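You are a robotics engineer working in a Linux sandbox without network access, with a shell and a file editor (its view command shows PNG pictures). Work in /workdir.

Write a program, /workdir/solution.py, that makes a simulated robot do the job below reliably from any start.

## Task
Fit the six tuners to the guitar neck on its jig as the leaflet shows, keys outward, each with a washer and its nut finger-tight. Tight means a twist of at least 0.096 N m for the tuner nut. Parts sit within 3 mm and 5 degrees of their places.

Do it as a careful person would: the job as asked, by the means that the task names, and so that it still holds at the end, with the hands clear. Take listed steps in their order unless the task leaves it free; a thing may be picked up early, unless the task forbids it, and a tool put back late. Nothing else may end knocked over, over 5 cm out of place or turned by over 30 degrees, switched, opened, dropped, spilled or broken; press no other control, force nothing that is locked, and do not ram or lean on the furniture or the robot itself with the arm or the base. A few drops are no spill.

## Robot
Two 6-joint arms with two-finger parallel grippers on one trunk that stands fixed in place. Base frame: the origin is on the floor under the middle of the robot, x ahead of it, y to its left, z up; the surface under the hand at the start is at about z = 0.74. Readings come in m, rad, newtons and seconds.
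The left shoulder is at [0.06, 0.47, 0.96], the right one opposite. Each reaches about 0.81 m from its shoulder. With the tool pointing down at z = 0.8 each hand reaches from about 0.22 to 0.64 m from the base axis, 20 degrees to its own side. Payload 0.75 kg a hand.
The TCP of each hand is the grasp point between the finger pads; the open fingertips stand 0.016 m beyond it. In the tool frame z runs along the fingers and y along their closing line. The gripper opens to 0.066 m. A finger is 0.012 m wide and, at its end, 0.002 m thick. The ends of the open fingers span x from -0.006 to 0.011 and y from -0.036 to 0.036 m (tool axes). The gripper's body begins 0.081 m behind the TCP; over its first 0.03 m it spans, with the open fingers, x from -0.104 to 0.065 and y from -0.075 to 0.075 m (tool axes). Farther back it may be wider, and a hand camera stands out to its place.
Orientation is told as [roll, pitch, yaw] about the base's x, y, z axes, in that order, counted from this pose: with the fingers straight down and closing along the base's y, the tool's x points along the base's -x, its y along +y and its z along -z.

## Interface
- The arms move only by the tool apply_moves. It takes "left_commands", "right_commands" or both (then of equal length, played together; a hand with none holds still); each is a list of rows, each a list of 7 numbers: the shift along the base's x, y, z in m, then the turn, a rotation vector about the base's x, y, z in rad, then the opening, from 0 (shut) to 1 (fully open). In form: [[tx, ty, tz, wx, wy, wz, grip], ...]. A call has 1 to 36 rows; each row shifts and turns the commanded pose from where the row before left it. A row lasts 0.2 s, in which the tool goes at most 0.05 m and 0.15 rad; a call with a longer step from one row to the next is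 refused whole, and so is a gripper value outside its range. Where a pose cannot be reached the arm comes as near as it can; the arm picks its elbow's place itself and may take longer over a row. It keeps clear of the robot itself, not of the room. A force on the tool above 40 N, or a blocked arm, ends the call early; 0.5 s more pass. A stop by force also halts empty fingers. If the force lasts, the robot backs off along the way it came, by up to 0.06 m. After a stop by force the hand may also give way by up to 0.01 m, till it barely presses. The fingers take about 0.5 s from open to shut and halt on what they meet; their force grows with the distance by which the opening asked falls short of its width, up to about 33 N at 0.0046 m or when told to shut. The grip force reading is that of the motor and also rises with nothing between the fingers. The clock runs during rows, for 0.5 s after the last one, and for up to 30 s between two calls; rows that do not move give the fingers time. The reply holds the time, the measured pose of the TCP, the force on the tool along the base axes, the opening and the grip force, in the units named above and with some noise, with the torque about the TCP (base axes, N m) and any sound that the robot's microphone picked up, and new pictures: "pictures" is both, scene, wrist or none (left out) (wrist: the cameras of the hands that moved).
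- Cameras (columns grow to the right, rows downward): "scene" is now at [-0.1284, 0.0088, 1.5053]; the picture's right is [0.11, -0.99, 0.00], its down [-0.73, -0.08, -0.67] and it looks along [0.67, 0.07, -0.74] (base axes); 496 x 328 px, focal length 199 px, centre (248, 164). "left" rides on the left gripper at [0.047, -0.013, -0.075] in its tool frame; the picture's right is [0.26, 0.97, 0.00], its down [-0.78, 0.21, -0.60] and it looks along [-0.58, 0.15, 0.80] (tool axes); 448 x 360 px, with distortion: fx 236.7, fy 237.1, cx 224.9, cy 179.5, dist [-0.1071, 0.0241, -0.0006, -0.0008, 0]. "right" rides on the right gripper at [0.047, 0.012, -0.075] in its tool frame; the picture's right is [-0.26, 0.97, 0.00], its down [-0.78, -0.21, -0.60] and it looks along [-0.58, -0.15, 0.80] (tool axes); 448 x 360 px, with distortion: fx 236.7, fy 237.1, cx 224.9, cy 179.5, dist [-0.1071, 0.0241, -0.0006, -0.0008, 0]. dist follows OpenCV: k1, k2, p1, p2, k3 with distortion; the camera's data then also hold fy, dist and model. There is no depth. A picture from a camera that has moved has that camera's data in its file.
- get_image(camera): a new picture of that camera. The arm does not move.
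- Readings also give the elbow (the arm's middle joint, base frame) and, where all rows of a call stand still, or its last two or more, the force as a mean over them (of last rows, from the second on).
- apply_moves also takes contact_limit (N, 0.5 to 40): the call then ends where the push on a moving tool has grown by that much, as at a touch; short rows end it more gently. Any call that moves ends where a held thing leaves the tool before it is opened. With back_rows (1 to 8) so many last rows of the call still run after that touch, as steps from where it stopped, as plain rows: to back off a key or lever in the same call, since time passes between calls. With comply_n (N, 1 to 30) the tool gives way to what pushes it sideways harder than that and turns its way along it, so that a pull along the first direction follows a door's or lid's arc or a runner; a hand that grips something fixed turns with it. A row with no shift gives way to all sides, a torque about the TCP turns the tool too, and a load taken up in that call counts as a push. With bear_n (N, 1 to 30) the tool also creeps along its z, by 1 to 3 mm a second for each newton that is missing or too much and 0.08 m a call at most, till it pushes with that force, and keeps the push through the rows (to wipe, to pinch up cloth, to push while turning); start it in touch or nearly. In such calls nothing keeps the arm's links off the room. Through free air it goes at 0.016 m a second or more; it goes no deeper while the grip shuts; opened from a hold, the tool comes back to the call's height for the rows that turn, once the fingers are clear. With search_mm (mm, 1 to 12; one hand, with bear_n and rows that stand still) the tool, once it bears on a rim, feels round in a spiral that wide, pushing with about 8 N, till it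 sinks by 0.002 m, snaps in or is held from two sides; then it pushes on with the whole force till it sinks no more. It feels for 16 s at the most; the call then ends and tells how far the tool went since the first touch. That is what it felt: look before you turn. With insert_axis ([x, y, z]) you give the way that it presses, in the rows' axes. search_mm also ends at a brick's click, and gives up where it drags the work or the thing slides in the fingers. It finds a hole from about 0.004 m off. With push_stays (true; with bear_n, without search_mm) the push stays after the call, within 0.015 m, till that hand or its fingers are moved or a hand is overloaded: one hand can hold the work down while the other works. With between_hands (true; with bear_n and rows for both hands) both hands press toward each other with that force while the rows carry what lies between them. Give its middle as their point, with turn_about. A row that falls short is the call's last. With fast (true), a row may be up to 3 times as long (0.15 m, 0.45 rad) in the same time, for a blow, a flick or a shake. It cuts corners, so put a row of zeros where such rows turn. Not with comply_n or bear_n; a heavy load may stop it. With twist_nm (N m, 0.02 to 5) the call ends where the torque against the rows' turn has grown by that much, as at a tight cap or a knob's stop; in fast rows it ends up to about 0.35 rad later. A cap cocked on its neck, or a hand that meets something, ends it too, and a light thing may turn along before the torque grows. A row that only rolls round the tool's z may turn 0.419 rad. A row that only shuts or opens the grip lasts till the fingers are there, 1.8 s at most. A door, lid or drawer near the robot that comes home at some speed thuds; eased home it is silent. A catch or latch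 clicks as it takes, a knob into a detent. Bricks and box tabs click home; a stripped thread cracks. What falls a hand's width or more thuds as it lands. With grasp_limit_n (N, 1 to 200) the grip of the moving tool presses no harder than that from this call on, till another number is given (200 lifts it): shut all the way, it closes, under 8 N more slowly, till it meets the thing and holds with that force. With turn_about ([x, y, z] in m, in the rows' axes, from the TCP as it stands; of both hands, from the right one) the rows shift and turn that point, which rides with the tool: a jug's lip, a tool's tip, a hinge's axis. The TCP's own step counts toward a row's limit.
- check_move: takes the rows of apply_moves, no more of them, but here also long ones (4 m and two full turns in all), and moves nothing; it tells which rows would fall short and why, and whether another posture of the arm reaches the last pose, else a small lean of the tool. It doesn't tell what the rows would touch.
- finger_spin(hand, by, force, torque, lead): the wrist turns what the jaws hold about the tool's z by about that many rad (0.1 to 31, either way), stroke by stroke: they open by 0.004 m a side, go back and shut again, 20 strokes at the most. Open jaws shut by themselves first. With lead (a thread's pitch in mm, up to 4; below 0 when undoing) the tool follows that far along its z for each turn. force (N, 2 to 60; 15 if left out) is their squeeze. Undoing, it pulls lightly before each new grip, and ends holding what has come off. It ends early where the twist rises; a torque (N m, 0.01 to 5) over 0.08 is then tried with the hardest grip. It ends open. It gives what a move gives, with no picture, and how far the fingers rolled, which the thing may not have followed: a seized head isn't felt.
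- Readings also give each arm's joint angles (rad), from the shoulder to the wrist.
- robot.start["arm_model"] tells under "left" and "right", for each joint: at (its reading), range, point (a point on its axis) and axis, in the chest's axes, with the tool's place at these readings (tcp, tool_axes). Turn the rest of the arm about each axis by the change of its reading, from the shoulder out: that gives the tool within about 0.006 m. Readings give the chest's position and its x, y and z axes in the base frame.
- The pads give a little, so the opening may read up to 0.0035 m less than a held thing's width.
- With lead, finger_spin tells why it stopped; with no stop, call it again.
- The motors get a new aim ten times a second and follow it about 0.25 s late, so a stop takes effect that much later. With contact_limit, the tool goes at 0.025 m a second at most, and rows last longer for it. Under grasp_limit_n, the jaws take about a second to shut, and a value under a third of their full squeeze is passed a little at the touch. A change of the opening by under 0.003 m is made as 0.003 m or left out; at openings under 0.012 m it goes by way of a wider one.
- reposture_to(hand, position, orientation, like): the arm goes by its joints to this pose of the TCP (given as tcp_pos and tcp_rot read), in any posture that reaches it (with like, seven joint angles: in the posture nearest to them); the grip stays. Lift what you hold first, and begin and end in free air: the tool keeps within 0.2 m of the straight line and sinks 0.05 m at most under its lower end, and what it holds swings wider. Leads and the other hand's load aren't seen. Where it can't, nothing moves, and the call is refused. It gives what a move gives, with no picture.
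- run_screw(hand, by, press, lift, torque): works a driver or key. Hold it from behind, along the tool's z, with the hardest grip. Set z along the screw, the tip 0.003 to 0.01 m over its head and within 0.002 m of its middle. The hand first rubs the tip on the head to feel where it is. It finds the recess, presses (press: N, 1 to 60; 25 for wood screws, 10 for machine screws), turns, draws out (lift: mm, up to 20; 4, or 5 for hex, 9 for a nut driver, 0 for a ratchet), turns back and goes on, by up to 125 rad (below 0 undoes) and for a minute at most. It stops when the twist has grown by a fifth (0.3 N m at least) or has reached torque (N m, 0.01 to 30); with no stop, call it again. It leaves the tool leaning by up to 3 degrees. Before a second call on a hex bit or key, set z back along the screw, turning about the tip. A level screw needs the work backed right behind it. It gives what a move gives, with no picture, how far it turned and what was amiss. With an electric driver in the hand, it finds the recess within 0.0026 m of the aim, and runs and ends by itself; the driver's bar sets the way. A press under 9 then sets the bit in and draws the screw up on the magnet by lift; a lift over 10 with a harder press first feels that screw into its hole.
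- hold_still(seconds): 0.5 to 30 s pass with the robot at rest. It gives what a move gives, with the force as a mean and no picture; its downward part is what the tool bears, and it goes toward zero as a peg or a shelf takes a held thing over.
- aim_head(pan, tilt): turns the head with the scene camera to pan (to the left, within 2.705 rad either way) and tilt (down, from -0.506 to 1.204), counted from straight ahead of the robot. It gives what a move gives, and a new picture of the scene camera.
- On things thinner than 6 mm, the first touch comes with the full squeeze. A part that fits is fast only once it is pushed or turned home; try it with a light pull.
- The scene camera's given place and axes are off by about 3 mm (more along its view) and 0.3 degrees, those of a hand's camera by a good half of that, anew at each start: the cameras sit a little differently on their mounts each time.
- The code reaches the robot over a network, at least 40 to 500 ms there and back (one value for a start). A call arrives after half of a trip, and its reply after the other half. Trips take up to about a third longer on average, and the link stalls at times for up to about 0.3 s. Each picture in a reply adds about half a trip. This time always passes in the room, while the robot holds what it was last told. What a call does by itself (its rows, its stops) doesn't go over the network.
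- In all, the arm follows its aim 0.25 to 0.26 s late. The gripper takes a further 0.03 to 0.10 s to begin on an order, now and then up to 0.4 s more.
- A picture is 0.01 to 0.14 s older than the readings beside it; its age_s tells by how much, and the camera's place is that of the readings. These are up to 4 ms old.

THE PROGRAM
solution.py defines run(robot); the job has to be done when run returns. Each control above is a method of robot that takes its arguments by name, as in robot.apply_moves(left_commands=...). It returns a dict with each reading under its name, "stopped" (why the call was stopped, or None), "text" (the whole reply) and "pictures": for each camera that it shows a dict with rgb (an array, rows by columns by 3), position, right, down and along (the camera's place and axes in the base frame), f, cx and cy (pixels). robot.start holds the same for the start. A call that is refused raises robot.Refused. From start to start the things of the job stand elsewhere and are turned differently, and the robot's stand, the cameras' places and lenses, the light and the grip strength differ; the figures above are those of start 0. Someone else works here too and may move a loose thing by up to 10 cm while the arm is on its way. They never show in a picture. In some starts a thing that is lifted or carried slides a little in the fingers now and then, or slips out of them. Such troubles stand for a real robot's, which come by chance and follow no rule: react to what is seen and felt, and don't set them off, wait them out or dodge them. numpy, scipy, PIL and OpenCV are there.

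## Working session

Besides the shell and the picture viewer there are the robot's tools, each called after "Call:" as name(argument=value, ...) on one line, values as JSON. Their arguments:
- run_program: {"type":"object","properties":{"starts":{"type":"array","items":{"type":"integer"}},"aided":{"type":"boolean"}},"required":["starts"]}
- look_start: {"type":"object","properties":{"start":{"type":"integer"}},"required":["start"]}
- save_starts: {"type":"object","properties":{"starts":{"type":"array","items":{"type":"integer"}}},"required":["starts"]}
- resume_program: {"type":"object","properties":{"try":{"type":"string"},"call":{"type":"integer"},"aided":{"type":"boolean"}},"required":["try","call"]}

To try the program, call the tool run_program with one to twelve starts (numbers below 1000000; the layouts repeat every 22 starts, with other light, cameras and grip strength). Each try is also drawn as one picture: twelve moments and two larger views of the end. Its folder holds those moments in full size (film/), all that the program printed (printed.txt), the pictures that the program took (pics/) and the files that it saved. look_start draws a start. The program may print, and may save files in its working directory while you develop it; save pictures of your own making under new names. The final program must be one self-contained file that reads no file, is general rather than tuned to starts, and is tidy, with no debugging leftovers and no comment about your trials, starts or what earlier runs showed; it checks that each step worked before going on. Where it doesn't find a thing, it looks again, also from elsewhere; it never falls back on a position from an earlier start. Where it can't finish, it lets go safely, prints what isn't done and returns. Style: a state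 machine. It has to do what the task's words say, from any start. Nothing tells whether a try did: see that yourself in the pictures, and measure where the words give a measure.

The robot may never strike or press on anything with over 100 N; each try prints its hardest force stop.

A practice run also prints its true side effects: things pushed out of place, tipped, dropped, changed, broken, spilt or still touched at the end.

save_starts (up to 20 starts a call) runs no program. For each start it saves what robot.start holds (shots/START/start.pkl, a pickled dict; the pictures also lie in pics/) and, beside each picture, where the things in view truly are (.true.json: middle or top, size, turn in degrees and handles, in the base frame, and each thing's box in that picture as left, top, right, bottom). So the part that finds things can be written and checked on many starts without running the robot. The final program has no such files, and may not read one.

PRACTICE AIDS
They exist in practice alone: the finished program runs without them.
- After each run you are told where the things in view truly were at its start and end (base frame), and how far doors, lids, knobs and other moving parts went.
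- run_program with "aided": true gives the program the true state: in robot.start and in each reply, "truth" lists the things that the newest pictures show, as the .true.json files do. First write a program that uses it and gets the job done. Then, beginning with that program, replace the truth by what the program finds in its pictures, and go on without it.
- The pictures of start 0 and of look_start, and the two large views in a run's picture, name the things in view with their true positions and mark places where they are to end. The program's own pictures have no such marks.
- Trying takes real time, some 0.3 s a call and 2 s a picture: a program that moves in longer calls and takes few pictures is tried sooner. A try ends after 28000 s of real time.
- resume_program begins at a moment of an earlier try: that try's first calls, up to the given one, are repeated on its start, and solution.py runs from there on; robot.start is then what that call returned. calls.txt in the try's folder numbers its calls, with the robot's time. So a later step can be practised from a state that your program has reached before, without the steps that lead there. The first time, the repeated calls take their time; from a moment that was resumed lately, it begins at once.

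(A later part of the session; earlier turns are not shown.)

```bash
cd /workdir/dev; cat src/20_view.py src/30_fingers_plate.py src/40_tuner.py
```

```text
# ---------------------------------------------------------------- pictures

def camera_pose(picture):
    u, _, vt = np.linalg.svd(np.array([picture["right"], picture["down"], picture["along"]], float).T)
    return frame(u @ vt, picture["position"])


def sample(image, uv):
    return map_coordinates(image, [uv[..., 1], uv[..., 0]], order=1, cval=np.nan)


class View:
    """A picture together with its camera's pose and lens."""

    def __init__(self, picture, hand=None):
        self.rgb = picture["rgb"].astype(np.float32)
        self.red, self.green, self.blue = cv2.split(self.rgb)
        self.grey = self.rgb.mean(2)
        self.focal = np.array([picture["f"], picture.get("fy", picture["f"])])
        self.centre = np.array([picture["cx"], picture["cy"]])
        self.lens = np.array(picture.get("dist", np.zeros(5)), float)
        self.hidden = np.zeros(self.grey.shape, np.uint8)
        self.pose = camera_pose(picture)
        if hand:
            self.joints, self.opening, self.tool = hand.joints, hand.opening, hand.pose
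            self.pose = self.tool @ hand.mount
            for side in (-1, 1):
                self.hide(place(self.tool, finger_hull(side, self.opening)), 2)

    @property
    def eye(self):
        return self.pose[:3, 3]

    def project(self, points):
        local = (np.asarray(points) - self.eye) @ self.pose[:3, :3]
        depth = np.maximum(local[..., 2], MM)
        x, y = local[..., 0] / depth, local[..., 1] / depth
        r2 = np.minimum(x * x + y * y, 3)
        k1, k2, p1, p2, k3 = self.lens
        gain = 1 + r2 * (k1 + r2 * (k2 + r2 * k3))
        return np.stack([x * gain + 2 * p1 * x * y + p2 * (r2 + 2 * x * x),
                         y * gain + p1 * (r2 + 2 * y * y) + 2 * p2 * x * y], -1) * self.focal + self.centre

    def at_height(self, uv, z):
        """Where the rays through the pixels meet the level z."""
        matrix = np.array([[self.focal[0], 0, self.centre[0]], [0, self.focal[1], self.centre[1]], [0, 0, 1]])
        xy = cv2.undistortPoints(np.asarray(uv, float).reshape(-1, 1, 2), matrix, self.lens).reshape(-1, 2)
        rays = np.c_[xy, np.ones(len(xy))] @ self.pose[:3, :3].T
        return self.eye + rays * ((z - self.eye[2]) / np.minimum(rays[:, 2], -1e-3))[:, None]

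    def silhouette(self, points, margin=0):
        mask = np.zeros_like(self.hidden)
        hull = cv2.convexHull(np.round(np.clip(self.project(points), -2000, 2000) * 8).astype(np.int32))
        cv2.fillConvexPoly(mask, hull, 1, shift=3)
        return cv2.dilate(mask, np.ones((2 * margin + 1,) * 2, np.uint8)) if margin else mask

    def hide(self, points, margin=0):
        """Leave out the part of the picture that a convex body covers."""
        self.hidden |= self.silhouette(points, margin)

    def open_at(self, uv):
        return sample(self.hidden.astype(np.float32), uv) < 0.01

    def plan(self, image, T, half, step):
        """The image as seen from above on the xy plane of T; NaN where it is hidden."""
        xs, ys = (np.arange(-round(h / step), round(h / step) + 1) * step for h in half)
        grid = np.stack(np.meshgrid(xs, ys, [0.0], indexing="ij"), -1)[:, :, 0]
        uv = self.project(place(T, grid))
        return np.where(self.open_at(uv), sample(image, uv), np.nan)


class Edges:
    """Points on a thing's outline; `image` is brighter on the side to which `normals` point, unless `either_way`."""

    def __init__(self, image, points, tangents, normals, step, weight=1.0, check=None, either_way=False):
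        self.image, self.points, self.tangents, self.normals = image, points, tangents, normals
        self.step, self.weight, self.check, self.either_way = step, weight, check, either_way

    def measure(self, view, T, radius):
        """Search the picture across each projected point for the edge; gives the hits."""
        uv = view.project(place(T, self.points))
        along = unit(view.project(place(T, self.points + self.tangents * 1e-4)) - uv)
        across = along[:, ::-1] * [1, -1]
        outward = view.project(place(T, self.points + self.normals * 1e-4)) - uv
        across *= np.sign((outward * across).sum(1))[:, None]
        offsets = np.arange(-radius - 1.5, radius + 1.51, 0.5)
        profile = sample(self.image, uv[:, None] + across[:, None] * offsets[:, None])
        rise = profile[:, 4:] - profile[:, :-4]
        rise = np.nan_to_num(np.abs(rise) if self.either_way else rise, nan=-999)
        best = np.clip(rise.argmax(1), 1, rise.shape[1] - 2)
        before, peak, after = (rise[np.arange(len(rise)), best + k] for k in (-1, 0, 1))
        offset = offsets[best + 2] + 0.25 * (before - after) / np.minimum(before - 2 * peak + after, -1e-6)
        good = (peak > self.step) & (peak >= np.maximum(before, after)) & (np.minimum(before, after) > -900)
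        hits = uv + across * np.where(good, offset, 0)[:, None]
        visible = view.open_at(uv)
        good &= visible & view.open_at(hits)
        if self.check:
            good &= self.check(hits, across)
        return self.points[good], hits[good], across[good], np.full(good.sum(), self.weight), visible.sum()


class Fit:
    """The pose at which a thing's outline matches a picture, near a guess with the given spread along `axes`."""

    def __init__(self, view, outline, guess, spread, radii=(6, 4, 2.5, 1.5), axes=np.eye(3)):
        x = np.zeros(6)

        def pose(x):
            return frame(rot(axes @ x[3:]) @ guess[:3, :3], guess[:3, 3] + axes @ x[:3])

        def misses(x):
            return ((view.project(place(pose(x), points)) - hits) * across).sum(1)

        for radius in radii:
            found = [edges.measure(view, pose(x), radius) for edges in outline(view, pose(x))]
            points, hits, across, weights = (np.concatenate([f[k] for f in found]) for k in range(4))
            scale = max(0.4, radius / 4)
            for _ in range(4):
                miss = misses(x)
                J = np.stack([(misses(x + 1e-6 * e) - miss) / 1e-6 for e in np.eye(6)], 1)
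                w = weights / (1 + (miss / scale) ** 2) / (2 * scale) ** 2
                information = J.T @ (J * w[:, None])
                x = x - np.linalg.solve(information + np.diag(spread ** -2), J.T @ (w * miss) + x / spread ** 2)
        self.pose = pose(x)
        self.count = int((np.abs(misses(x)) < 0.8).sum())
        self.share = self.count / max(sum(f[4] for f in found), 1)


def spread(across, height, tilt, yaw):
    return np.array([across * MM, across * MM, height * MM, tilt * DEG, tilt * DEG, yaw * DEG])


def facing(view, T, points, normals):
    """Which of the upright walls under these points the camera sees."""
    return ((place(inverse(T), view.eye) - points) * normals).sum(1) > 0


class Pattern:
    """What a level thing looks like from above: polygons that are bright (+), dark (-) or either (0)."""

    def __init__(self, step, *layers):
        self.step = step
        cells = np.ceil(np.abs(np.vstack([corners[:, :2] for corners, _ in layers])).max(0) / step).astype(int)
        self.half, values = cells * step, np.zeros(2 * cells + 1, np.float32)
        for corners, value in layers:
            cv2.fillPoly(values, [np.round((corners[:, :2] / step + cells)[:, ::-1] * 8).astype(np.int32)], value, shift=3)
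        self.values = np.where(values > 0, values / values[values > 0].sum(), values / -values[values < 0].sum())

    def search(self, view, image, guess, reach, yaws):
        """The best pose within reach of the guess, and how well it matches (up to 1)."""
        matches = []
        for yaw in yaws:
            T = guess @ flat((0, 0, 0), yaw * DEG)
            plan = np.ma.masked_invalid(view.plan(image, T, self.half + reach, self.step))
            plan = plan.filled(plan.mean() if plan.count() else 0).astype(np.float32)
            contrast, mean, power = (cv2.matchTemplate(values, weights / 2, cv2.TM_CCORR) for values, weights in
                                     ((plan, self.values), (plan, np.abs(self.values)), (plan ** 2, np.abs(self.values))))
            scores = contrast / np.sqrt(np.maximum(power - mean ** 2, 0) + 150)
            shift = np.unravel_index(scores.argmax(), scores.shape) - (np.array(scores.shape) - 1) / 2
            matches.append((T @ flat([*shift * self.step, 0]), float(scores.max())))
        return max(matches, key=lambda match: match[1])


def grown(corners, margin):
    return corners + np.sign(corners - corners.mean(0)) * margin


def disc(centre, radius):
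    return circle((*centre[:2], 0), radius, 16)[0]


def level(T, z):
    """The pose set upright at the height z."""
    return flat([*T[:2, 3], z], yaw_of(T))


# ---------------------------------------------------------------- the fingers in the picture

def finger_outline(view, _):
    back, across = np.linspace(0.002, 0.04, 14), np.linspace(0.2, 0.8, 7)
    half, parts = view.opening / 2, []
    for side in (-1, 1):
        parts += [(np.c_[TIP_X[0] - 0.3775 * back, side * (half + 0.109 * back), TIP_Z - back],
                   np.tile([0.3775, -side * 0.109, 1], (14, 1)), np.tile([-1, 0, 0], (14, 1))),
                  (np.c_[TIP_X[0] + np.ptp(TIP_X) * across, np.full(7, side * half), np.full(7, TIP_Z)],
                   np.tile([1, 0, 0], (7, 1)), np.tile([0, 0, 1], (7, 1))),
                  (np.c_[TIP_X[1] + 0.0002 + 0.211 * back, side * (half + 0.0031 + 0.405 * back), TIP_Z - back][:7],
                   np.tile([-0.211, -side * 0.405, 1], (7, 1)), np.tile([0.3, side, 0], (7, 1)))]
    return [Edges(view.rgb.max(2), *joined(parts), 10)]


# ---------------------------------------------------------------- the jig

PLATE_TOP, POCKET_DEPTH = 0.757, 0.004
PLATE = rectangle(-0.0431, 0.0431, -0.077, 0.073)
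POCKET = rectangle(-0.01025, 0.01025, -0.0113, 0.0113)
SEATS = np.array([[x, y, 0] for y in (0.038, 0, -0.038) for x in (0.025, -0.025)])
JIG_POINTS = np.vstack([lattice(steps(-0.07, 0.07, 0.007), steps(-0.09, 0.085, 0.007), [-0.004]),
                        lattice(steps(-0.043, 0.043, 0.005), steps(-0.077, 0.073, 0.005), [0]),
                        lattice(steps(-0.048, 0.048, 0.008), steps(0.085, 0.56, 0.008), [-0.004]),
                        lattice(steps(-0.048, 0.048, 0.008), steps(0.48, 0.54, 0.008), [0.01, 0.03])])
PLATE_PATTERN = Pattern(MM, (grown(PLATE, 0.011), -1), (PLATE, 1), *[(POCKET + seat[:2], -3) for seat in SEATS])
LEAFLET_PATTERN = Pattern(4 * MM, (rectangle(-0.02, 0.02, -0.28, 0.28), -1), (rectangle(0, 0.02, -0.225, 0.225), 0),
                          (rectangle(0, 0.02, -0.205, 0.205), 1))


def is_red(view):
    return (view.red > 1.9 * view.green) & (view.red > 1.9 * view.blue) & (view.red > 60)


def plate_outline(view, T):
    parts = [polygon(PLATE, 0, 0.004, 0.03)]
    for seat in SEATS:
        points, tangents, normals = polygon(POCKET + seat[:2], 0, 0.003)
        parts.append((points, tangents, -normals))
    points, tangents, normals = joined(parts)
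    wall = facing(view, T, points, normals)
    redness, red = view.red - 1.45 * view.green, is_red(view).astype(np.float32)

    def red_inside(hits, across):
        return sample(red, hits + 3 * across) > 0.5

    return [Edges(redness, points[k], tangents[k], -normals[k], 12, weight, red_inside)
            for k, weight in ((~wall, 1.0), (wall, 0.01))]


def locate_plate(view, guess):
    """The plate's pose in a hand picture whose camera may be a few centimetres and degrees off."""
    rough, _ = PLATE_PATTERN.search(view, is_red(view) * 100.0, guess, 0.05, np.arange(-10, 11, 2.5))
    return Fit(view, plate_outline, rough, spread(20, 20, 8, 8), (12, 9, 6, 4, 2.5, 1.5, 1.5))


def find_leaflet(scene, plate):
    """The middle of the leaflet's lower edge, with x pointing to its back."""
    return LEAFLET_PATTERN.search(scene, scene.blue, level(moved(plate, [0.17, 0.2, 0]), TABLE), np.array([0.11, 0.2]),
                                  np.arange(-25, 26, 2))


def fit_mount(hand, views):
    """The camera's place on the hand, from where the fingers show in its pictures."""
    view = views[0]
    view.rgb = np.sort([v.rgb for v in views], axis=0)[-2]
    view.hidden[:] = 0
    view.pose = hand.given_mount
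    tries = [Fit(view, finger_outline, flat(shift), spread(6, 6, 0.15, 0.15), (12, 9, 6, 4, 2.5, 1.5))
             for shift in np.vstack([np.zeros(3), np.eye(3), -np.eye(3)]) * 0.003]
    fit = max(tries, key=lambda f: f.count)
    return inverse(fit.pose) @ hand.given_mount, fit.share


def calibrate(sightings, plate):
    """Solve for each arm's joint offsets and for the plate's pose.

    sightings: for each hand a list of (joints, the plate's pose in the camera frame).
    """
    hands = list(sightings)
    mounts = [hand.mount for hand in hands]
    prior = np.r_[[0.008, 0.008, 2 * DEG], np.tile(np.r_[[0.03, 0.015, 0.015, 0.08, 0.04, 0.04], [0.002] * 3,
                                                         [0.3 * MM] * 3, [0.2 * DEG] * 3], len(hands))]

    def apply(x):
        for hand, mount, own in zip(hands, mounts, x[3:].reshape(len(hands), -1)):
            hand.offsets, hand.shift = own[:6], own[6:9]
            hand.mount = turned(moved(mount, own[9:12]), rot(own[12:]), np.array([0, 0, TIP_Z]))
        return moved(plate, [x[0], x[1], 0]) @ flat((0, 0, 0), x[2])

    def misses(x):
        T, out = apply(x), []
        for hand in hands:
            for joints, seen in sightings[hand]:
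                S = hand.pose_at(joints) @ hand.mount @ seen
                out += [(S[:3, 3] - T[:3, 3]) / (0.4 * MM), rotvec(S[:3, :3] @ T[:3, :3].T) / (0.15 * DEG)]
        return np.concatenate(out + [x / prior])

    solution = least_squares(misses, np.zeros(len(prior)), x_scale=prior, loss="soft_l1", f_scale=2)
    return apply(solution.x), np.sqrt(np.mean(solution.fun ** 2))


# ---------------------------------------------------------------- the tuners
# A tuner's frame stands at the foot of its post, with the key along +x.

PINCH = np.array([0.003, 0, 0.008])
BODY, BODY_TOP = rectangle(-0.0096, 0.0096, -0.0106, 0.0106), 0.0114
BUSH_RADIUS, BUSH_TOP, POST_RADIUS, POST_TOP = 0.0049, 0.033, 0.0028, 0.0433
KEY_MIDDLE, KEY_TOP = 0.0307, 0.011
KEY = np.array([[KEY_MIDDLE + 0.0083 * np.sign(c) * abs(c) ** 0.725, 0.01055 * np.sign(s) * abs(s) ** 0.725]
                for c, s in circle((0, 0, 0), 1, 28)[0][:, :2]])
TUNER_BASE_POINTS = np.vstack([lattice(steps(-0.01, 0.01, 0.004), steps(-0.011, 0.011, 0.004), [0.012]),
                               lattice(steps(0.022, 0.039, 0.004), steps(-0.0105, 0.0105, 0.004), [KEY_TOP])])
TUNER_POINTS = np.vstack([TUNER_BASE_POINTS, cylinder(BUSH_RADIUS, 0.018, 0.024), cylinder(BUSH_RADIUS, 0.028, BUSH_TOP),
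                          cylinder(POST_RADIUS, 0.038, POST_TOP)])


def in_sight(view, T, points, solids, margin=1):
    """Which of the points lie clear of the solids' outlines in the picture."""
    cover = sum(view.silhouette(place(T, solid), margin) for solid in solids).astype(np.float32)
    return sample(cover, view.project(place(T, points))) < 0.01


def tuner_outline(view, T):
    points, tangents, normals = polygon(KEY, KEY_TOP, 1, 0.25)
    wall = facing(view, T, points, normals)
    parts = [((points, tangents, normals), ~wall, 1.0), ((points, tangents, normals), wall, 0.3),
             (polygon(BODY, BODY_TOP, 0.0015), True, 0.6)]
    solids = [cylinder(BUSH_RADIUS, BODY_TOP, BUSH_TOP), cylinder(POST_RADIUS, BUSH_TOP, POST_TOP),
              prism(rectangle(0.01, 0.0225, -0.002, 0.002), 0.007, 0.011)]
    edges = []
    for (points, tangents, normals), chosen, weight in parts:
        keep = chosen & in_sight(view, T, points, solids)
        edges.append(Edges(view.blue, points[keep], tangents[keep], -normals[keep], 10, weight))
    return edges


def post_outline(view, T, lowest=0.036):
    """The rim of the post's top and the two sides of the post."""
    towards = unit(place(inverse(T), view.eye) * [1, 1, 0])
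    heights = steps(lowest, POST_TOP - 0.001, 0.0007)[:, None] * UP
    sides = [(side * POST_RADIUS + heights, np.tile(UP, (len(heights), 1)), np.tile(side, (len(heights), 1)))
             for side in (np.cross(UP, towards), np.cross(towards, UP))]
    return [Edges(view.blue, *joined([circle(UP * POST_TOP, POST_RADIUS - 0.0004, 20), *sides]), 8, 0.6, either_way=True)]


def whole_tuner_outline(view, T):
    return tuner_outline(view, T) + post_outline(view, T)


def tuner_near(view, guess, across=6, yaw=12):
    return Fit(view, tuner_outline, guess, spread(across, 1.0, 0.3, yaw), (6, 4, 2.5, 1.5, 1.5))


def tuner_in_hand(view, guess):
    """The pose of a tuner pinched by its bush; the pads leave it free only along their faces."""
    pads = np.c_[np.cross(view.tool[:3, 1], UP), view.tool[:3, 1], UP]
    freedom = np.r_[np.array([2, 0.2, 2]) * MM, np.array([0.4, 4, 6]) * DEG]
    pinch = place(view.tool, PINCH)
    loose = Fit(view, whole_tuner_outline, guess, freedom, (4, 3, 2, 1.5, 1.5), pads)
    if loose.share > 0.6 and norm(loose.pose[:3, 3] - guess[:3, 3]) < 1.3 * MM and angle_between(loose.pose, guess) < 3.5 * DEG:
        return Fit(view, whole_tuner_outline, guess, spread(0.7, 0.2, 0.7, 2), (3, 2, 1.5, 1.5))
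    guesses = [turned(raised(guess, drop * MM), rot(pads[:, 1] * swing * DEG) @ rot_z(yaw * DEG), pinch)
               for drop in (0, -4) for swing in (-10, 0, 10) for yaw in (-12, 0, 12)]
    return max([loose] + [Fit(view, whole_tuner_outline, T, freedom, (8, 5, 3, 2, 1.5), pads) for T in guesses],
               key=lambda fit: fit.share * np.sqrt(fit.count))


def sits_flat(view, seat):
    """Whether the tuner stands upright in its pocket rather than with an edge on the rim."""
    upright, *cocked = [Fit(view, whole_tuner_outline, seat @ frame(rot(axis * 11 * DEG), UP * 0.002 * norm(axis)),
                            spread(0.7, 0.5, 2, 2), (4, 3, 2, 1.5, 1.5))
                        for axis in (np.zeros(3), *circle((0, 0, 0), 1, 8)[0])]
    print("sits", upright.count, round(upright.share, 2), round(max(fit.share for fit in cocked), 2))
    return upright.share > max(0.45, max(fit.share for fit in cocked) - 0.08)


def find_tuners(view):
    """Fits of the upright tuners that a hand picture shows well."""
    step, half = 0.0015, 0.3
    below = flat([*view.eye[:2], TABLE + KEY_TOP])
    plan = view.plan(view.blue, below, (half, half), step)
    light = np.log(np.nan_to_num(plan, nan=np.nanmedian(plan)) + 8).astype(np.float32)
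    round_spot = cv2.getStructuringElement(cv2.MORPH_ELLIPSE, (9, 9))
    solid = cv2.morphologyEx(light, cv2.MORPH_OPEN, round_spot)
    raised_spots = cv2.morphologyEx(solid, cv2.MORPH_TOPHAT, cv2.getStructuringElement(cv2.MORPH_ELLIPSE, (19, 19)))
    _, _, stats, centres = cv2.connectedComponentsWithStats((raised_spots > 0.35).astype(np.uint8))
    probes = np.array([[x, y, BODY_TOP] for x in (-0.007, 0, 0.007) for y in (-0.008, 0.008)]
                      + [[x, 0, KEY_TOP] for x in (0.013, 0.016, 0.019)])
    gaps = np.array([[x, y, KEY_TOP] for x in (0.014, 0.018) for y in (-0.009, -0.006, 0.006, 0.009)])
    fits = []
    for area, centre in zip(stats[1:, 4] * step ** 2, centres[1:]):
        key = place(below, [*(centre[::-1] * step - half), -KEY_TOP])
        if not 1.5e-4 < area < 6e-4 or norm(key[:2] - view.eye[:2]) > 1.6 * (view.eye[2] - TABLE):
            continue

        def contrast(T):
            on, off = (np.nan_to_num(sample(view.blue, view.project(place(T, p)))) for p in (probes, gaps))
            return np.sqrt(on).mean() - np.sqrt(off).mean()

        guess = max((flat(key, yaw) @ flat([-KEY_MIDDLE, 0, 0]) for yaw in np.arange(0, 360, 5) * DEG), key=contrast)
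        fit = Fit(view, tuner_outline, guess, spread(4, 1.0, 0.3, 10), (3, 2.5, 1.5, 1.5))
        if fit.share > 0.66 and fit.count > 42:
            fits.append(fit)
    return fits
```

```bash
cd /workdir/dev; cat src/45_neck.py src/50_board.py src/60_room.py src/70_job.py
```

```text
# ---------------------------------------------------------------- the neck
# Its frame stands on the headstock's face, amid the six holes, with the heel along +y.

HEAD_THICKNESS, HOLE_RADIUS, FRETBOARD_TOP = 0.015, 0.00522, 0.012
NECK_BALANCE, NECK_SEAT = 0.243, 0.012 + HEAD_THICKNESS - POCKET_DEPTH
HEAD = np.array([[-0.012, -0.086], [0.041, -0.072], [0.039, 0.06], [0.024, 0.077], [-0.024, 0.077], [-0.039, 0.06],
                 [-0.041, -0.066]])
HEAD_POINTS = lattice(steps(-0.041, 0.041, 0.004), steps(-0.082, 0.09, 0.004), [0])
NECK_POINTS = np.vstack([HEAD_POINTS, lattice(steps(-0.027, 0.027, 0.006), steps(0.094, 0.548, 0.006), [FRETBOARD_TOP + 0.002])])
HEAD_PATTERN = Pattern(3 * MM, (rectangle(-0.056, 0.056, -0.1, 0.14), -1), (rectangle(-0.024, 0.024, 0.07, 0.1), 1), (HEAD, 1))
HOLES_PATTERN = Pattern(MM, *[(disc(seat, radius), value) for radius, value in ((0.009, 1), (0.005, -1)) for seat in SEATS])


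def holes_outline(view, T):
    return [Edges(view.red, *joined([circle(seat, HOLE_RADIUS, 20) for seat in SEATS]), 25)]


def locate_neck(view, guess, reach=0.03, turn=21):
    rough, _ = HOLES_PATTERN.search(view, view.red, guess, reach, np.arange(-turn, turn + 1, 3))
    return Fit(view, holes_outline, rough, spread(5, 5, 3, 4), (8, 6, 4, 2.5, 1.5, 1.5))


# ---------------------------------------------------------------- the peg board, washers and nuts
# A washer's or nut's frame stands in the middle of its top face; a nut has flats towards +x and -x.

BOARD, BOARD_TOP, PEG_TOP = rectangle(-0.0725, 0.0725, -0.055, 0.055), TABLE + 0.012, 0.008
WASHER_RADIUS, WASHER_THICKNESS = 0.009, 0.0016
NUT_WIDTH, NUT_THICKNESS, BORE_RADIUS = 0.014, 0.0062, 0.005
HEXAGON = circle((0, 0, 0), NUT_WIDTH / np.sqrt(3), 6)[0][:, :2] @ rot_z(np.pi / 2)[:2, :2].T
WASHER_PEGS = lattice([-0.051, -0.017], [-0.034, 0, 0.034], [PEG_TOP + WASHER_THICKNESS])
NUT_PEGS = lattice([0.017, 0.051], [-0.034, 0, 0.034], [PEG_TOP + NUT_THICKNESS])
BOARD_POINTS = lattice(steps(-0.0725, 0.0725, 0.005), steps(-0.055, 0.055, 0.005), [0])
BOARD_PATTERN = Pattern(3 * MM, (grown(BOARD, 0.015), -1), (BOARD, 1),
                        *[(disc(peg, 0.011), 0) for peg in (*WASHER_PEGS, *NUT_PEGS)])


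def board_outline(view, T):
    points, tangents, normals = polygon(BOARD, 0, 0.005, 0.06)
    wall = facing(view, T, points, normals)
    return [Edges(view.blue, points[k], tangents[k], -normals[k], 20, weight) for k, weight in ((~wall, 1.0), (wall, 0.2))]


def locate_board(view, guess, reach=0.03):
    """The board's pose, with +x towards the end that has more brass on it."""
    rough, _ = BOARD_PATTERN.search(view, view.blue, guess, reach, np.arange(-24, 25, 3))
    fit = Fit(view, board_outline, rough, spread(4, 1.5, 0.3, 3), (8, 6, 4, 2.5, 1.5))
    ring = np.vstack([circle(peg, 0.0061, 12)[0] for peg in NUT_PEGS])
    ends = [fit.pose, fit.pose @ flat((0, 0, 0), np.pi)]
    fit.pose = max(ends, key=lambda T: np.nansum(sample(view.green - view.blue, view.project(place(T, ring)))))
    return fit


# ---------------------------------------------------------------- what stands where

STAND_POINTS = np.vstack([lattice([STAND_FRONT + 0.008], steps(-0.7, 0.7, 0.008), steps(0.77, STAND_TOP + 0.008, 0.012)),
                          lattice([0.08, 0.11, 0.14], steps(-0.7, 0.7, 0.02), [STAND_TOP + 0.008])])
LEAFLET_POINTS = np.array([[LEAFLET_SLOPE * z - 0.008, y, z] for y in steps(-LEAFLET_SIZE[0] - 0.008, LEAFLET_SIZE[0] + 0.008, 0.012)
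                           for z in steps(0, LEAFLET_SIZE[1] + 0.008, 0.012)])


class Room:
    """The last seen poses of the things on the table."""

    def __init__(self):
        self.plate = self.leaflet = self.neck = self.board = None
        self.loose_tuners = []
        self.seated = []
        self.used_spots = []

    def seat(self, index):
        """The pose of a tuner in its pocket, key outward."""
        return self.plate @ flat(SEATS[index] - UP * POCKET_DEPTH, 0 if SEATS[index, 0] > 0 else np.pi)

    def obstacles(self, apart_from=None):
        """Points on everything that the gripper must not touch, leaving out the part at the given pose."""
        things = [(np.eye(4), STAND_POINTS), (self.plate, JIG_POINTS), (self.leaflet, LEAFLET_POINTS),
                  (self.neck, NECK_POINTS), (self.board, BOARD_POINTS)]
        parts = [(T, TUNER_POINTS) for T in self.loose_tuners + [self.seat(k) for k in self.seated]]
        if self.board is not None:
            parts += [(self.board @ flat([*peg[:2], 0]), cylinder(WASHER_RADIUS, PEG_TOP, PEG_TOP + NUT_THICKNESS))
                      for peg in (*WASHER_PEGS, *NUT_PEGS)]
        things += [(T, points) for T, points in parts if apart_from is None or apart(T, apart_from) > 0.008]
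        return np.vstack([place(T, points) for T, points in things if T is not None])


def apart(A, B):
    return norm(A[:2, 3] - B[:2, 3])


# ---------------------------------------------------------------- the job

SURVEY_SPOTS = [(0.3, -0.32), (0.5, -0.4), (0.65, -0.2), (0.28, -0.12), (0.61, -0.03), (0.42, 0.05), (0.58, 0.15), (0.68, -0.38),
                (0.68, -0.08), (0.24, -0.42), (0.22, -0.22), (0.22, -0.03), (0.42, -0.25), (0.42, -0.1), (0.55, -0.12),
                (0.42, -0.52), (0.6, -0.52), (0.42, 0.22), (0.55, 0.05), (0.3, 0.12)]

TUNER_LEANS, TUNER_AZIMUTHS = lattice([0, 12, 22, 30, 38, 45, -12, -24, -36, -44, -51], range(0, 360, 10), [0]).T[:2]
TUNER_GRIPS = np.array([tool_at(UP * (0.025 if lean > -40 else 0.029), attitude(azimuth * DEG, lean * DEG),
                                PINCH + UP * (0 if lean > -40 else 0.003)) for lean, azimuth in zip(TUNER_LEANS, TUNER_AZIMUTHS)])
CARRYING_COST = 0.6 * (TUNER_LEANS / 45) ** 2
SEATING_COST = (CARRYING_COST + np.where(TUNER_LEANS < -24, np.inf, 1.2 * (TUNER_LEANS / 45) ** 2)
                + np.interp(np.abs(wrap(TUNER_AZIMUTHS, 360)), [0, 40, 70, 100, 135, 160], [4, 2.5, 0.6, 0, 0, 0.4]))
REGRIP_COST = 2.0


class Lost(Trouble):
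    """The part is no longer between the fingers."""


class Job:
    """A state machine: each state is a method that does one step, checks it and returns the next state."""

    def __init__(self, robot):
        self.robot = robot
        self.left, self.right = self.hands = [Hand(robot, name) for name in ("left", "right")]
        self.room = Room()

    # ------------------------------------------------------------ looking

    def park(self, hand):
        spot = frame(attitude(0, 0), hand.shoulder + [0.24, 0.05 * np.sign(hand.shoulder[1]), 0])
        if norm(hand.pose[:3, 3] - spot[:3, 3]) > 0.03:
            hand.travel(spot, 0.87)

    def take(self, hand):
        """Have the table to this hand alone."""
        self.park(self.left if hand is self.right else self.right)
        return hand

    def overview(self, pan=0.0):
        for hand in self.hands:
            self.park(hand)
        return View(self.robot.aim_head(pan=pan, tilt=0.9)["pictures"]["scene"])

    def viewpoints(self, hand, target, distance):
        """Free poses from which the hand's camera looks at the target, with a cost for each."""
        eye = hand.mount[:3, 3] + hand.mount[:3, 2] * distance
        poses = np.array([tool_at(target, attitude(yaw * DEG, lean * DEG), eye)
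                          for yaw in range(0, 360, 12) for lean in (37, 25, 12, 0, -12, -24)])
        obstacles = self.room.obstacles()
        poses = poses[hand.margin(poses) > 0.1]
        poses = [T for T in poses if OPEN_HAND.clearance(T, obstacles) > 0.012]
        return [(tilt_of(T @ hand.mount @ frame(rot_y(np.pi))) + 0.08 * abs(hand.joints_for(T)[5] - hand.joints[5])
                 + 0.3 * (hand is self.left), hand, T) for T in poses]

    def look_at(self, target, distance, hands=None, alone=True):
        """A hand picture of the target, from as nearly above as an arm can get."""
        for further in (1, 1.3, 1.7):
            choices = [c for hand in hands or self.hands for c in self.viewpoints(hand, target, distance * further)]
            if choices:
                _, hand, T = min(choices, key=lambda choice: choice[0])
                if alone:
                    self.take(hand)
                hand.grip = 1.0
                hand.travel(T)
                return hand.look()
        raise Trouble("no camera gets a view of the place")

    # ------------------------------------------------------------ getting ready

    def find_things(self):
        room = self.room
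        for pan in (0.0, 0.2, -0.2):
            scene = self.overview(pan)
            room.plate, plate = PLATE_PATTERN.search(scene, is_red(scene) * 100.0, flat([0.48, 0, PLATE_TOP]),
                                                     np.array([0.2, 0.3]), (-5, 0, 5))
            room.leaflet, leaflet = find_leaflet(scene, room.plate)
            scene.hide(place(room.plate, JIG_POINTS))
            room.neck, neck = HEAD_PATTERN.search(scene, scene.red - scene.blue, flat([0.33, 0, TABLE + HEAD_THICKNESS]),
                                                  np.array([0.2, 0.3]), range(-20, 21, 5))
            room.board, board = BOARD_PATTERN.search(scene, scene.blue, flat([0.5, -0.2, BOARD_TOP]), 0.3, range(0, 180, 6))
            print("scores", plate, leaflet, neck, board)
            if min(plate, leaflet, neck, board) > 0.3:
                for hand in self.hands:
                    hand.leaflet = room.leaflet
                return self.calibrate_arms
        raise Trouble("the jig, the neck or the peg board was not found")

    def calibrate_arms(self):
        sightings = {}
        for hand in self.hands:
            self.take(hand)
            poses = []
            for distance in (0.187, 0.24, 0.3):
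                if len(poses) < 20:
                    poses += [T for _, _, T in self.viewpoints(hand, self.room.plate[:3, 3], distance) if T[2, 3] > 0.81]
            chosen = [max(poses, key=lambda T: hand.joints_for(T)[5])]
            while len(chosen) < 6:
                chosen.append(max(poses, key=lambda T: min(angle_between(T, S) + 3 * norm(T[:3, 2] - S[:3, 2]) for S in chosen)))
            views, sightings[hand] = [], []
            for T in sorted(chosen, key=lambda T: hand.joints_for(T)[5]):
                hand.travel(T)
                views.append(hand.look())
                fit = locate_plate(views[-1], self.room.plate)
                if fit.share > 0.5:
                    sightings[hand].append((hand.joints, inverse(views[-1].pose) @ fit.pose))
            hand.mount, share = fit_mount(hand, views)
            print(hand.name, len(sightings[hand]), "fingers", share)
        self.room.plate, misfit = calibrate(sightings, self.room.plate)
        print("plate", self.room.plate[:3, 3] * 1e3, yaw_of(self.room.plate) / DEG, misfit)
        return self.survey

    def note_tuners(self, view):
        """Add the loose tuners that the picture shows to the list, or put their poses right."""
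        room = self.room
        for fit in find_tuners(view):
            T = level(fit.pose, TABLE)
            if min(apart(T, room.seat(k)) for k in range(6)) > 0.03:
                room.loose_tuners = [S for S in room.loose_tuners if apart(S, T) > 0.018] + [T]

    def survey(self):
        room = self.room
        view = self.look_at(room.board[:3, 3], 0.22)
        fit = locate_board(view, room.board)
        room.board = level(fit.pose, BOARD_TOP)
        print("board", fit.share, fit.pose[:3, 3] * 1e3, yaw_of(fit.pose) / DEG)
        self.note_tuners(view)
        view = self.look_at(room.neck[:3, 3], 0.19)
        fit = locate_neck(view, room.neck)
        room.neck = level(fit.pose, TABLE + HEAD_THICKNESS)
        print("neck", fit.share, fit.pose[:3, 3] * 1e3, yaw_of(fit.pose) / DEG)
        self.note_tuners(view)
        return self.search_tuners

    def search_tuners(self):
        room = self.room
        for spot in SURVEY_SPOTS:
            if len(room.loose_tuners) + len(room.seated) >= 6:
                break
            self.note_tuners(self.look_at(np.array([*spot, TABLE]), 0.22))
        print([(*(T[:2, 3] * 1e3).round(), round(yaw_of(T) / DEG)) for T in room.loose_tuners])
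        if not room.loose_tuners:
            raise Trouble("no more tuners were found")
        return self.choose_tuner

    # ------------------------------------------------------------ tuners into the pockets

    def efforts(self, part, grips, opening=None):
        """For each hand and grip, how awkward it is at the part's pose; with an opening, also whether it is free."""
        poses = part @ grips
        margins = np.array([np.minimum(hand.margin(poses), hand.margin(raised(poses, 0.06))) for hand in self.hands])
        costs = np.where(margins > 0.01, 0.15 / (0.05 + np.abs(margins)), np.inf)
        if opening:
            shape, obstacles = Shape(opening), self.room.obstacles(apart_from=part)
            obstacles = obstacles[norm(obstacles - part[:3, 3], 1) < 0.26]
            for k in np.flatnonzero(np.isfinite(costs).any(0)):
                gap = shape.clearance(poses[k], obstacles)
                costs[:, k] += np.interp(gap, [0.002, 0.006], [1, 0]) if gap > 0.002 else np.inf
        return costs

    def free_spots(self, tuner):
        """Poses on the bare table, amid the things that are known to stand on it, where this tuner could be set down."""
        room = self.room
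        known = np.array([T[:2, 3] for T in (room.plate, room.neck, room.board, *room.loose_tuners)] + room.used_spots)
        faces = ConvexHull(known).equations
        obstacles = room.obstacles(apart_from=tuner)[::3, :2]
        spots = [*lattice(steps(0.24, 0.72, 0.03), steps(-0.5, 0.2, 0.03), [0])[:, :2], tuner[:2, 3]]
        spots = [p for p in spots if (faces[:, :2] @ p + faces[:, 2]).max() < 0.01 and norm(obstacles - p, 1).min() > 0.05]
        return [flat([*p, TABLE], yaw) for p in spots for yaw in np.arange(0, 360, 30) * DEG + p.sum() * 50]

    def choose_tuner(self):
        """Choose a tuner and a grip that puts it into the next pocket, or else sets it down where such a grip will do."""
        room = self.room
        if len(room.seated) == 6:
            return self.find_neck
        if not room.loose_tuners:
            return self.search_tuners
        self.seat = max(set(range(6)) - set(room.seated), key=lambda k: norm(room.seat(k)[:3, 3] - self.right.shoulder))
        seating = self.efforts(room.seat(self.seat), TUNER_GRIPS, 0.024) + SEATING_COST
        picks = [self.efforts(T, TUNER_GRIPS, 0.032) + CARRYING_COST for T in room.loose_tuners]
        plans = [(pick + seating, 0, T, None) for pick, T in zip(picks, room.loose_tuners)]
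        if min(plan[0].min() for plan in plans) > seating.min() + REGRIP_COST:
            for pick, T in zip(picks, room.loose_tuners):
                def by_way_of(spot, opening=None):
                    there = self.efforts(spot, TUNER_GRIPS, opening)
                    onward = min((there + CARRYING_COST + seating).min(), 20 + 30 * norm(spot[:3, 3] - self.right.shoulder))
                    return pick + there, REGRIP_COST + onward + 2 * apart(spot, T), T, spot

                rough = sorted(map(by_way_of, self.free_spots(T)), key=lambda plan: plan[0].min() + plan[1])
                plans += [by_way_of(plan[3], 0.032) for plan in rough[:24:3]]
        costs, onward, self.tuner, self.spot = min(plans, key=lambda plan: plan[0].min() + plan[1])
        if not np.isfinite(costs.min()):
            raise Trouble("no tuner can be reached")
        hand, grip = np.unravel_index(costs.argmin(), costs.shape)
        self.hand, self.grip = self.hands[hand], TUNER_GRIPS[grip]
        print("plan", self.hand.name, self.tuner[:2, 3] * 1e3, "lean", TUNER_LEANS[grip], "az", TUNER_AZIMUTHS[grip], "cost", round(costs.min(), 2),
              "seat", self.seat, "spot", None if self.spot is None else (self.spot[:2, 3] * 1e3, round(onward, 1)))
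        return self.pick_tuner

    def forget(self, tuner):
        self.room.used_spots.append(tuner[:2, 3])
        self.room.loose_tuners = [T for T in self.room.loose_tuners if apart(T, tuner) > 0.018]

    def pick_tuner(self):
        room, hand, planned = self.room, self.hand, self.tuner
        view = self.look_at(place(planned, [0.012, 0, 0.01]), 0.17, [hand])
        self.forget(planned)
        self.note_tuners(view)
        tuner = min(room.loose_tuners, key=lambda T: apart(T, planned), default=None)
        if tuner is None or apart(tuner, planned) > 0.012 or angle_between(tuner, planned) > 10 * DEG:
            print("tuner not at its place")
            return self.search_tuners
        hand.grip = 0.03 / FULL_OPENING
        hand.travel(raised(tuner @ self.grip, 0.03))
        good_view = (tuner @ self.grip @ hand.mount)[2, 2] < -0.4
        if good_view:
            fit = Fit(hand.look(), whole_tuner_outline, tuner, spread(3, 0.3, 0.1, 5))
            print("near", fit.count, round(fit.share, 2), (fit.pose[:3, 3] - tuner[:3, 3]) * 1e3)
            if fit.share < 0.45:
                return self.choose_tuner
            tuner = level(fit.pose, TABLE)
        self.forget(tuner)
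        hand.go(tuner @ self.grip, 0.008)
        hand.settle(tuner @ self.grip, PINCH)
        hand.set_opening(0)
        if not 0.0045 < hand.opening < 0.0105:
            print("bad grip", hand.opening)
            self.let_go(hand, 0.03)
            return self.search_tuners
        if good_view:
            tuner = Fit(hand.look(), whole_tuner_outline, tuner, spread(2, 0.1, 0.5, 2), (4, 2.5, 1.5, 1.5)).pose
        self.held = inverse(hand.pose) @ tuner
        return self.seat_tuner if self.spot is None else self.set_tuner_down

    def let_go(self, hand, opening, rise=0.03):
        hand.set_opening(opening)
        hand.go(raised(hand.pose, rise), 0.01)

    def carry(self, goal, height):
        self.hand.travel(goal, height)
        self.check_grip()

    def check_grip(self):
        if self.hand.opening < 0.003:
            raise Lost("a part slipped out of the fingers")

    def set_tuner_down(self):
        hand = self.hand
        goal = self.spot @ inverse(self.held)
        self.carry(raised(goal, 0.008), CLEAR_LEVEL + 0.02)
        hand.settle(raised(goal, 0.004), self.held[:3, 3], across=3 * MM, height=1.5 * MM, angle=2 * DEG)
        self.lower(goal, -1.0 * MM, 5)
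        self.check_grip()
        self.room.loose_tuners.append(level(hand.pose @ self.held, TABLE))
        self.let_go(hand, 0.026)
        return self.choose_tuner

    def lower(self, goal, depth, most, step=1.5 * MM):
        """Take the held part down in small steps until it is at the depth over its goal; gives the height reached."""
        for _ in range(most):
            error = self.hand.error(goal, self.held[:3, 3])
            if -error[2] < depth:
                break
            self.hand.nudge(np.r_[0.7 * error[:2], -step], self.held[:3, 3])
        return -self.hand.error(goal, self.held[:3, 3])[2]

    def seat_tuner(self):
        """Line the tuner up just over its pocket, by one picture of both, and lower it in."""
        room, hand = self.room, self.hand
        rim = raised(room.seat(self.seat), POCKET_DEPTH)
        self.carry(raised(rim @ inverse(self.held), 0.007), CLEAR_LEVEL + 0.02)
        for attempt in range(5):
            for turn in range(7):
                view = hand.look()
                fit = tuner_in_hand(view, hand.pose @ self.held)
                d = inverse(hand.pose @ self.held) @ fit.pose
                if turn == 0:
                    print("in hand", fit.count, round(fit.share, 2), d[:3, 3] * 1e3, rotvec(d[:3, :3]) / DEG)
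                if fit.share > 0.45 and (turn == 0 or norm(d[:3, 3]) > 1.2 * MM or angle_between(d, np.eye(4)) > 3 * DEG):
                    self.held = inverse(hand.pose) @ fit.pose
                plate = Fit(view, plate_outline, room.plate, spread(1, 1, 0.1, 0.1), (4, 3, 2, 1.5)).pose
                goal = plate @ inverse(room.plate) @ rim @ inverse(self.held)
                twist = rotvec(goal[:3, :3] @ hand.pose[:3, :3].T)
                if abs(twist[2]) < 0.5 * DEG and norm(twist[:2]) < 2 * DEG:
                    break
                hand.go(raised(goal, 0.005))
                self.check_grip()
            settled = hand.settle(raised(goal, 0.0015), self.held[:3, 3], across=0.2 * MM, height=0.9 * MM, angle=np.pi, tries=40)
            height = self.lower(goal, -2.5 * MM, 4)
            print("  try", attempt, "turns", turn, settled, "height %.1f" % (height * 1e3), (plate[:3, 3] - room.plate[:3, 3]) * 1e3)
            self.check_grip()
            if height < -1.3 * MM:
                self.let_go(hand, 0.024)
                return self.check_tuner
            hand.nudge(UP * 0.007)
        raise Trouble("a tuner does not go into its pocket")

    def check_tuner(self):
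        room, hand = self.room, self.hand
        hand.set_opening(0.045)
        view = hand.look()
        plate = Fit(view, plate_outline, room.plate, spread(1, 1, 0.1, 0.1), (4, 3, 2, 1.5)).pose
        seat = plate @ inverse(room.plate) @ room.seat(self.seat)
        print("truth", [(t['tilt'], t['foot_top_z']) for t in truths(self.robot, 'tuner') if norm(np.array(t['centre'][:2]) - place(seat, [0.0145, 0, 0])[:2]) < 0.02])
        if sits_flat(view, seat):
            room.seated.append(self.seat)
            return self.choose_tuner
        hand.set_opening(0.024)
        hand.go(seat @ self.grip, 0.008)
        hand.settle(seat @ self.grip, PINCH)
        hand.set_opening(0)
        self.held = inverse(hand.pose) @ raised(seat, 0.002)
        return self.seat_tuner

    # ------------------------------------------------------------ the neck onto the posts

    def find_neck(self):
        room = self.room
        fit = locate_neck(self.look_at(room.neck[:3, 3], 0.2, [self.right]), room.neck)
        print("neck", fit.share, fit.pose[:3, 3] * 1e3, rotvec(fit.pose[:3, :3]) / DEG)
        room.neck = level(fit.pose, TABLE + HEAD_THICKNESS)
        return self.pick_neck

    def sight_neck(self, guess, reach=0.02):
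        fit = locate_neck(self.right.look(), guess, reach, 6)
        print("  neck", round(fit.share, 2), fit.pose[:3, 3] * 1e3, rotvec(fit.pose[:3, :3]) / DEG, "vs guess", (fit.pose[:3, 3] - guess[:3, 3]) * 1e3,
              "op %.1f" % (self.left.opening * 1e3))
        return fit.pose

    def pick_neck(self):
        room, hand = self.room, self.left
        self.hand = hand
        self.grip = tool_at([0, NECK_BALANCE, 0.009], attitude(-np.pi / 2, 0))
        hand.grip = 0.06 / FULL_OPENING
        hand.travel(raised(room.neck @ self.grip, 0.04))
        room.neck = level(self.sight_neck(room.neck), TABLE + HEAD_THICKNESS)
        hand.settle(raised(room.neck @ self.grip, 0.025), across=1.5 * MM, height=3 * MM)
        hand.go(room.neck @ self.grip, 0.008)
        hand.settle(room.neck @ self.grip, across=1.0 * MM, height=1.0 * MM, angle=1.5 * DEG)
        hand.set_opening(0)
        neck = self.sight_neck(room.neck)
        self.held = inverse(hand.pose) @ neck
        return self.lift_neck

    def lift_neck(self):
        room, hand = self.room, self.left
        for k in range(4):
            hand.go(raised(hand.pose, 0.008), 0.004)
            print("tool", hand.pose[:3, 3] * 1e3, rotvec(hand.pose[:3, :3] @ (room.neck @ self.grip)[:3, :3].T) / DEG, hand.reply["left_ft_force"], hand.reply["left_moment"])
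            self.sight_neck(hand.pose @ self.held)
        self.robot.hold_still(seconds=10)
        self.held = inverse(hand.pose) @ self.sight_neck(hand.pose @ self.held)
        return self.carry_neck

    def carry_neck(self):
        room, hand = self.room, self.left
        seated = raised(room.plate, NECK_SEAT)
        view = self.look_at(raised(seated, 0.015)[:3, 3], 0.17, [self.right], alone=False)
        plate = Fit(view, plate_outline, room.plate, spread(1, 1, 0.2, 0.2), (4, 3, 2, 1.5))
        print("plate", plate.share, (plate.pose[:3, 3] - room.plate[:3, 3]) * 1e3, rotvec(plate.pose[:3, :3]) / DEG)
        self.goal = raised(plate.pose, NECK_SEAT)
        over = raised(self.goal, 0.048) @ inverse(self.held)
        hand.go(raised(hand.pose, over[2, 3] - hand.pose[2, 3]), 0.01)
        hand.go(over, 0.015)
        self.held = inverse(hand.pose) @ self.sight_neck(hand.pose @ self.held)
        return self.lower_neck

    def lower_neck(self):
        room, hand = self.room, self.left
        for _ in range(10):
            twist = rotvec((hand.pose @ self.held)[:3, :3] @ self.goal[:3, :3].T)
            if abs(twist[2]) < 0.2 * DEG and abs(twist[0]) < 0.5 * DEG and abs(twist[1]) < 1.2 * DEG:
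                break
            hand.go(raised(self.goal, 0.04) @ inverse(self.held))
            self.held = inverse(hand.pose) @ self.sight_neck(hand.pose @ self.held)
        for height in (34, 29, 24, 21, 18, 15, 12, 9, 6, 3, 0, -3):
            goal = raised(self.goal, height * MM) @ inverse(self.held)
            ok = hand.settle(goal, self.held[:3, 3], across=0.4 * MM, height=1.0 * MM, angle=np.pi, tries=10 if height > 20 else 2)
            print(height, ok, hand.reply["left_ft_force"])
            self.held = inverse(hand.pose) @ self.sight_neck(hand.pose @ self.held)
        hand.go(raised(hand.pose, -0.006), 0.003)
        self.sight_neck(self.goal)
        self.let_go(hand, 0.062, 0.05)
        room.neck = self.sight_neck(self.goal)
        print(truths(self.robot, "guitar neck"), [(t['tilt'], t['foot_top_z']) for t in truths(self.robot, 'tuner')])
        return self.choose_washer

    def choose_washer(self):
        return None
```

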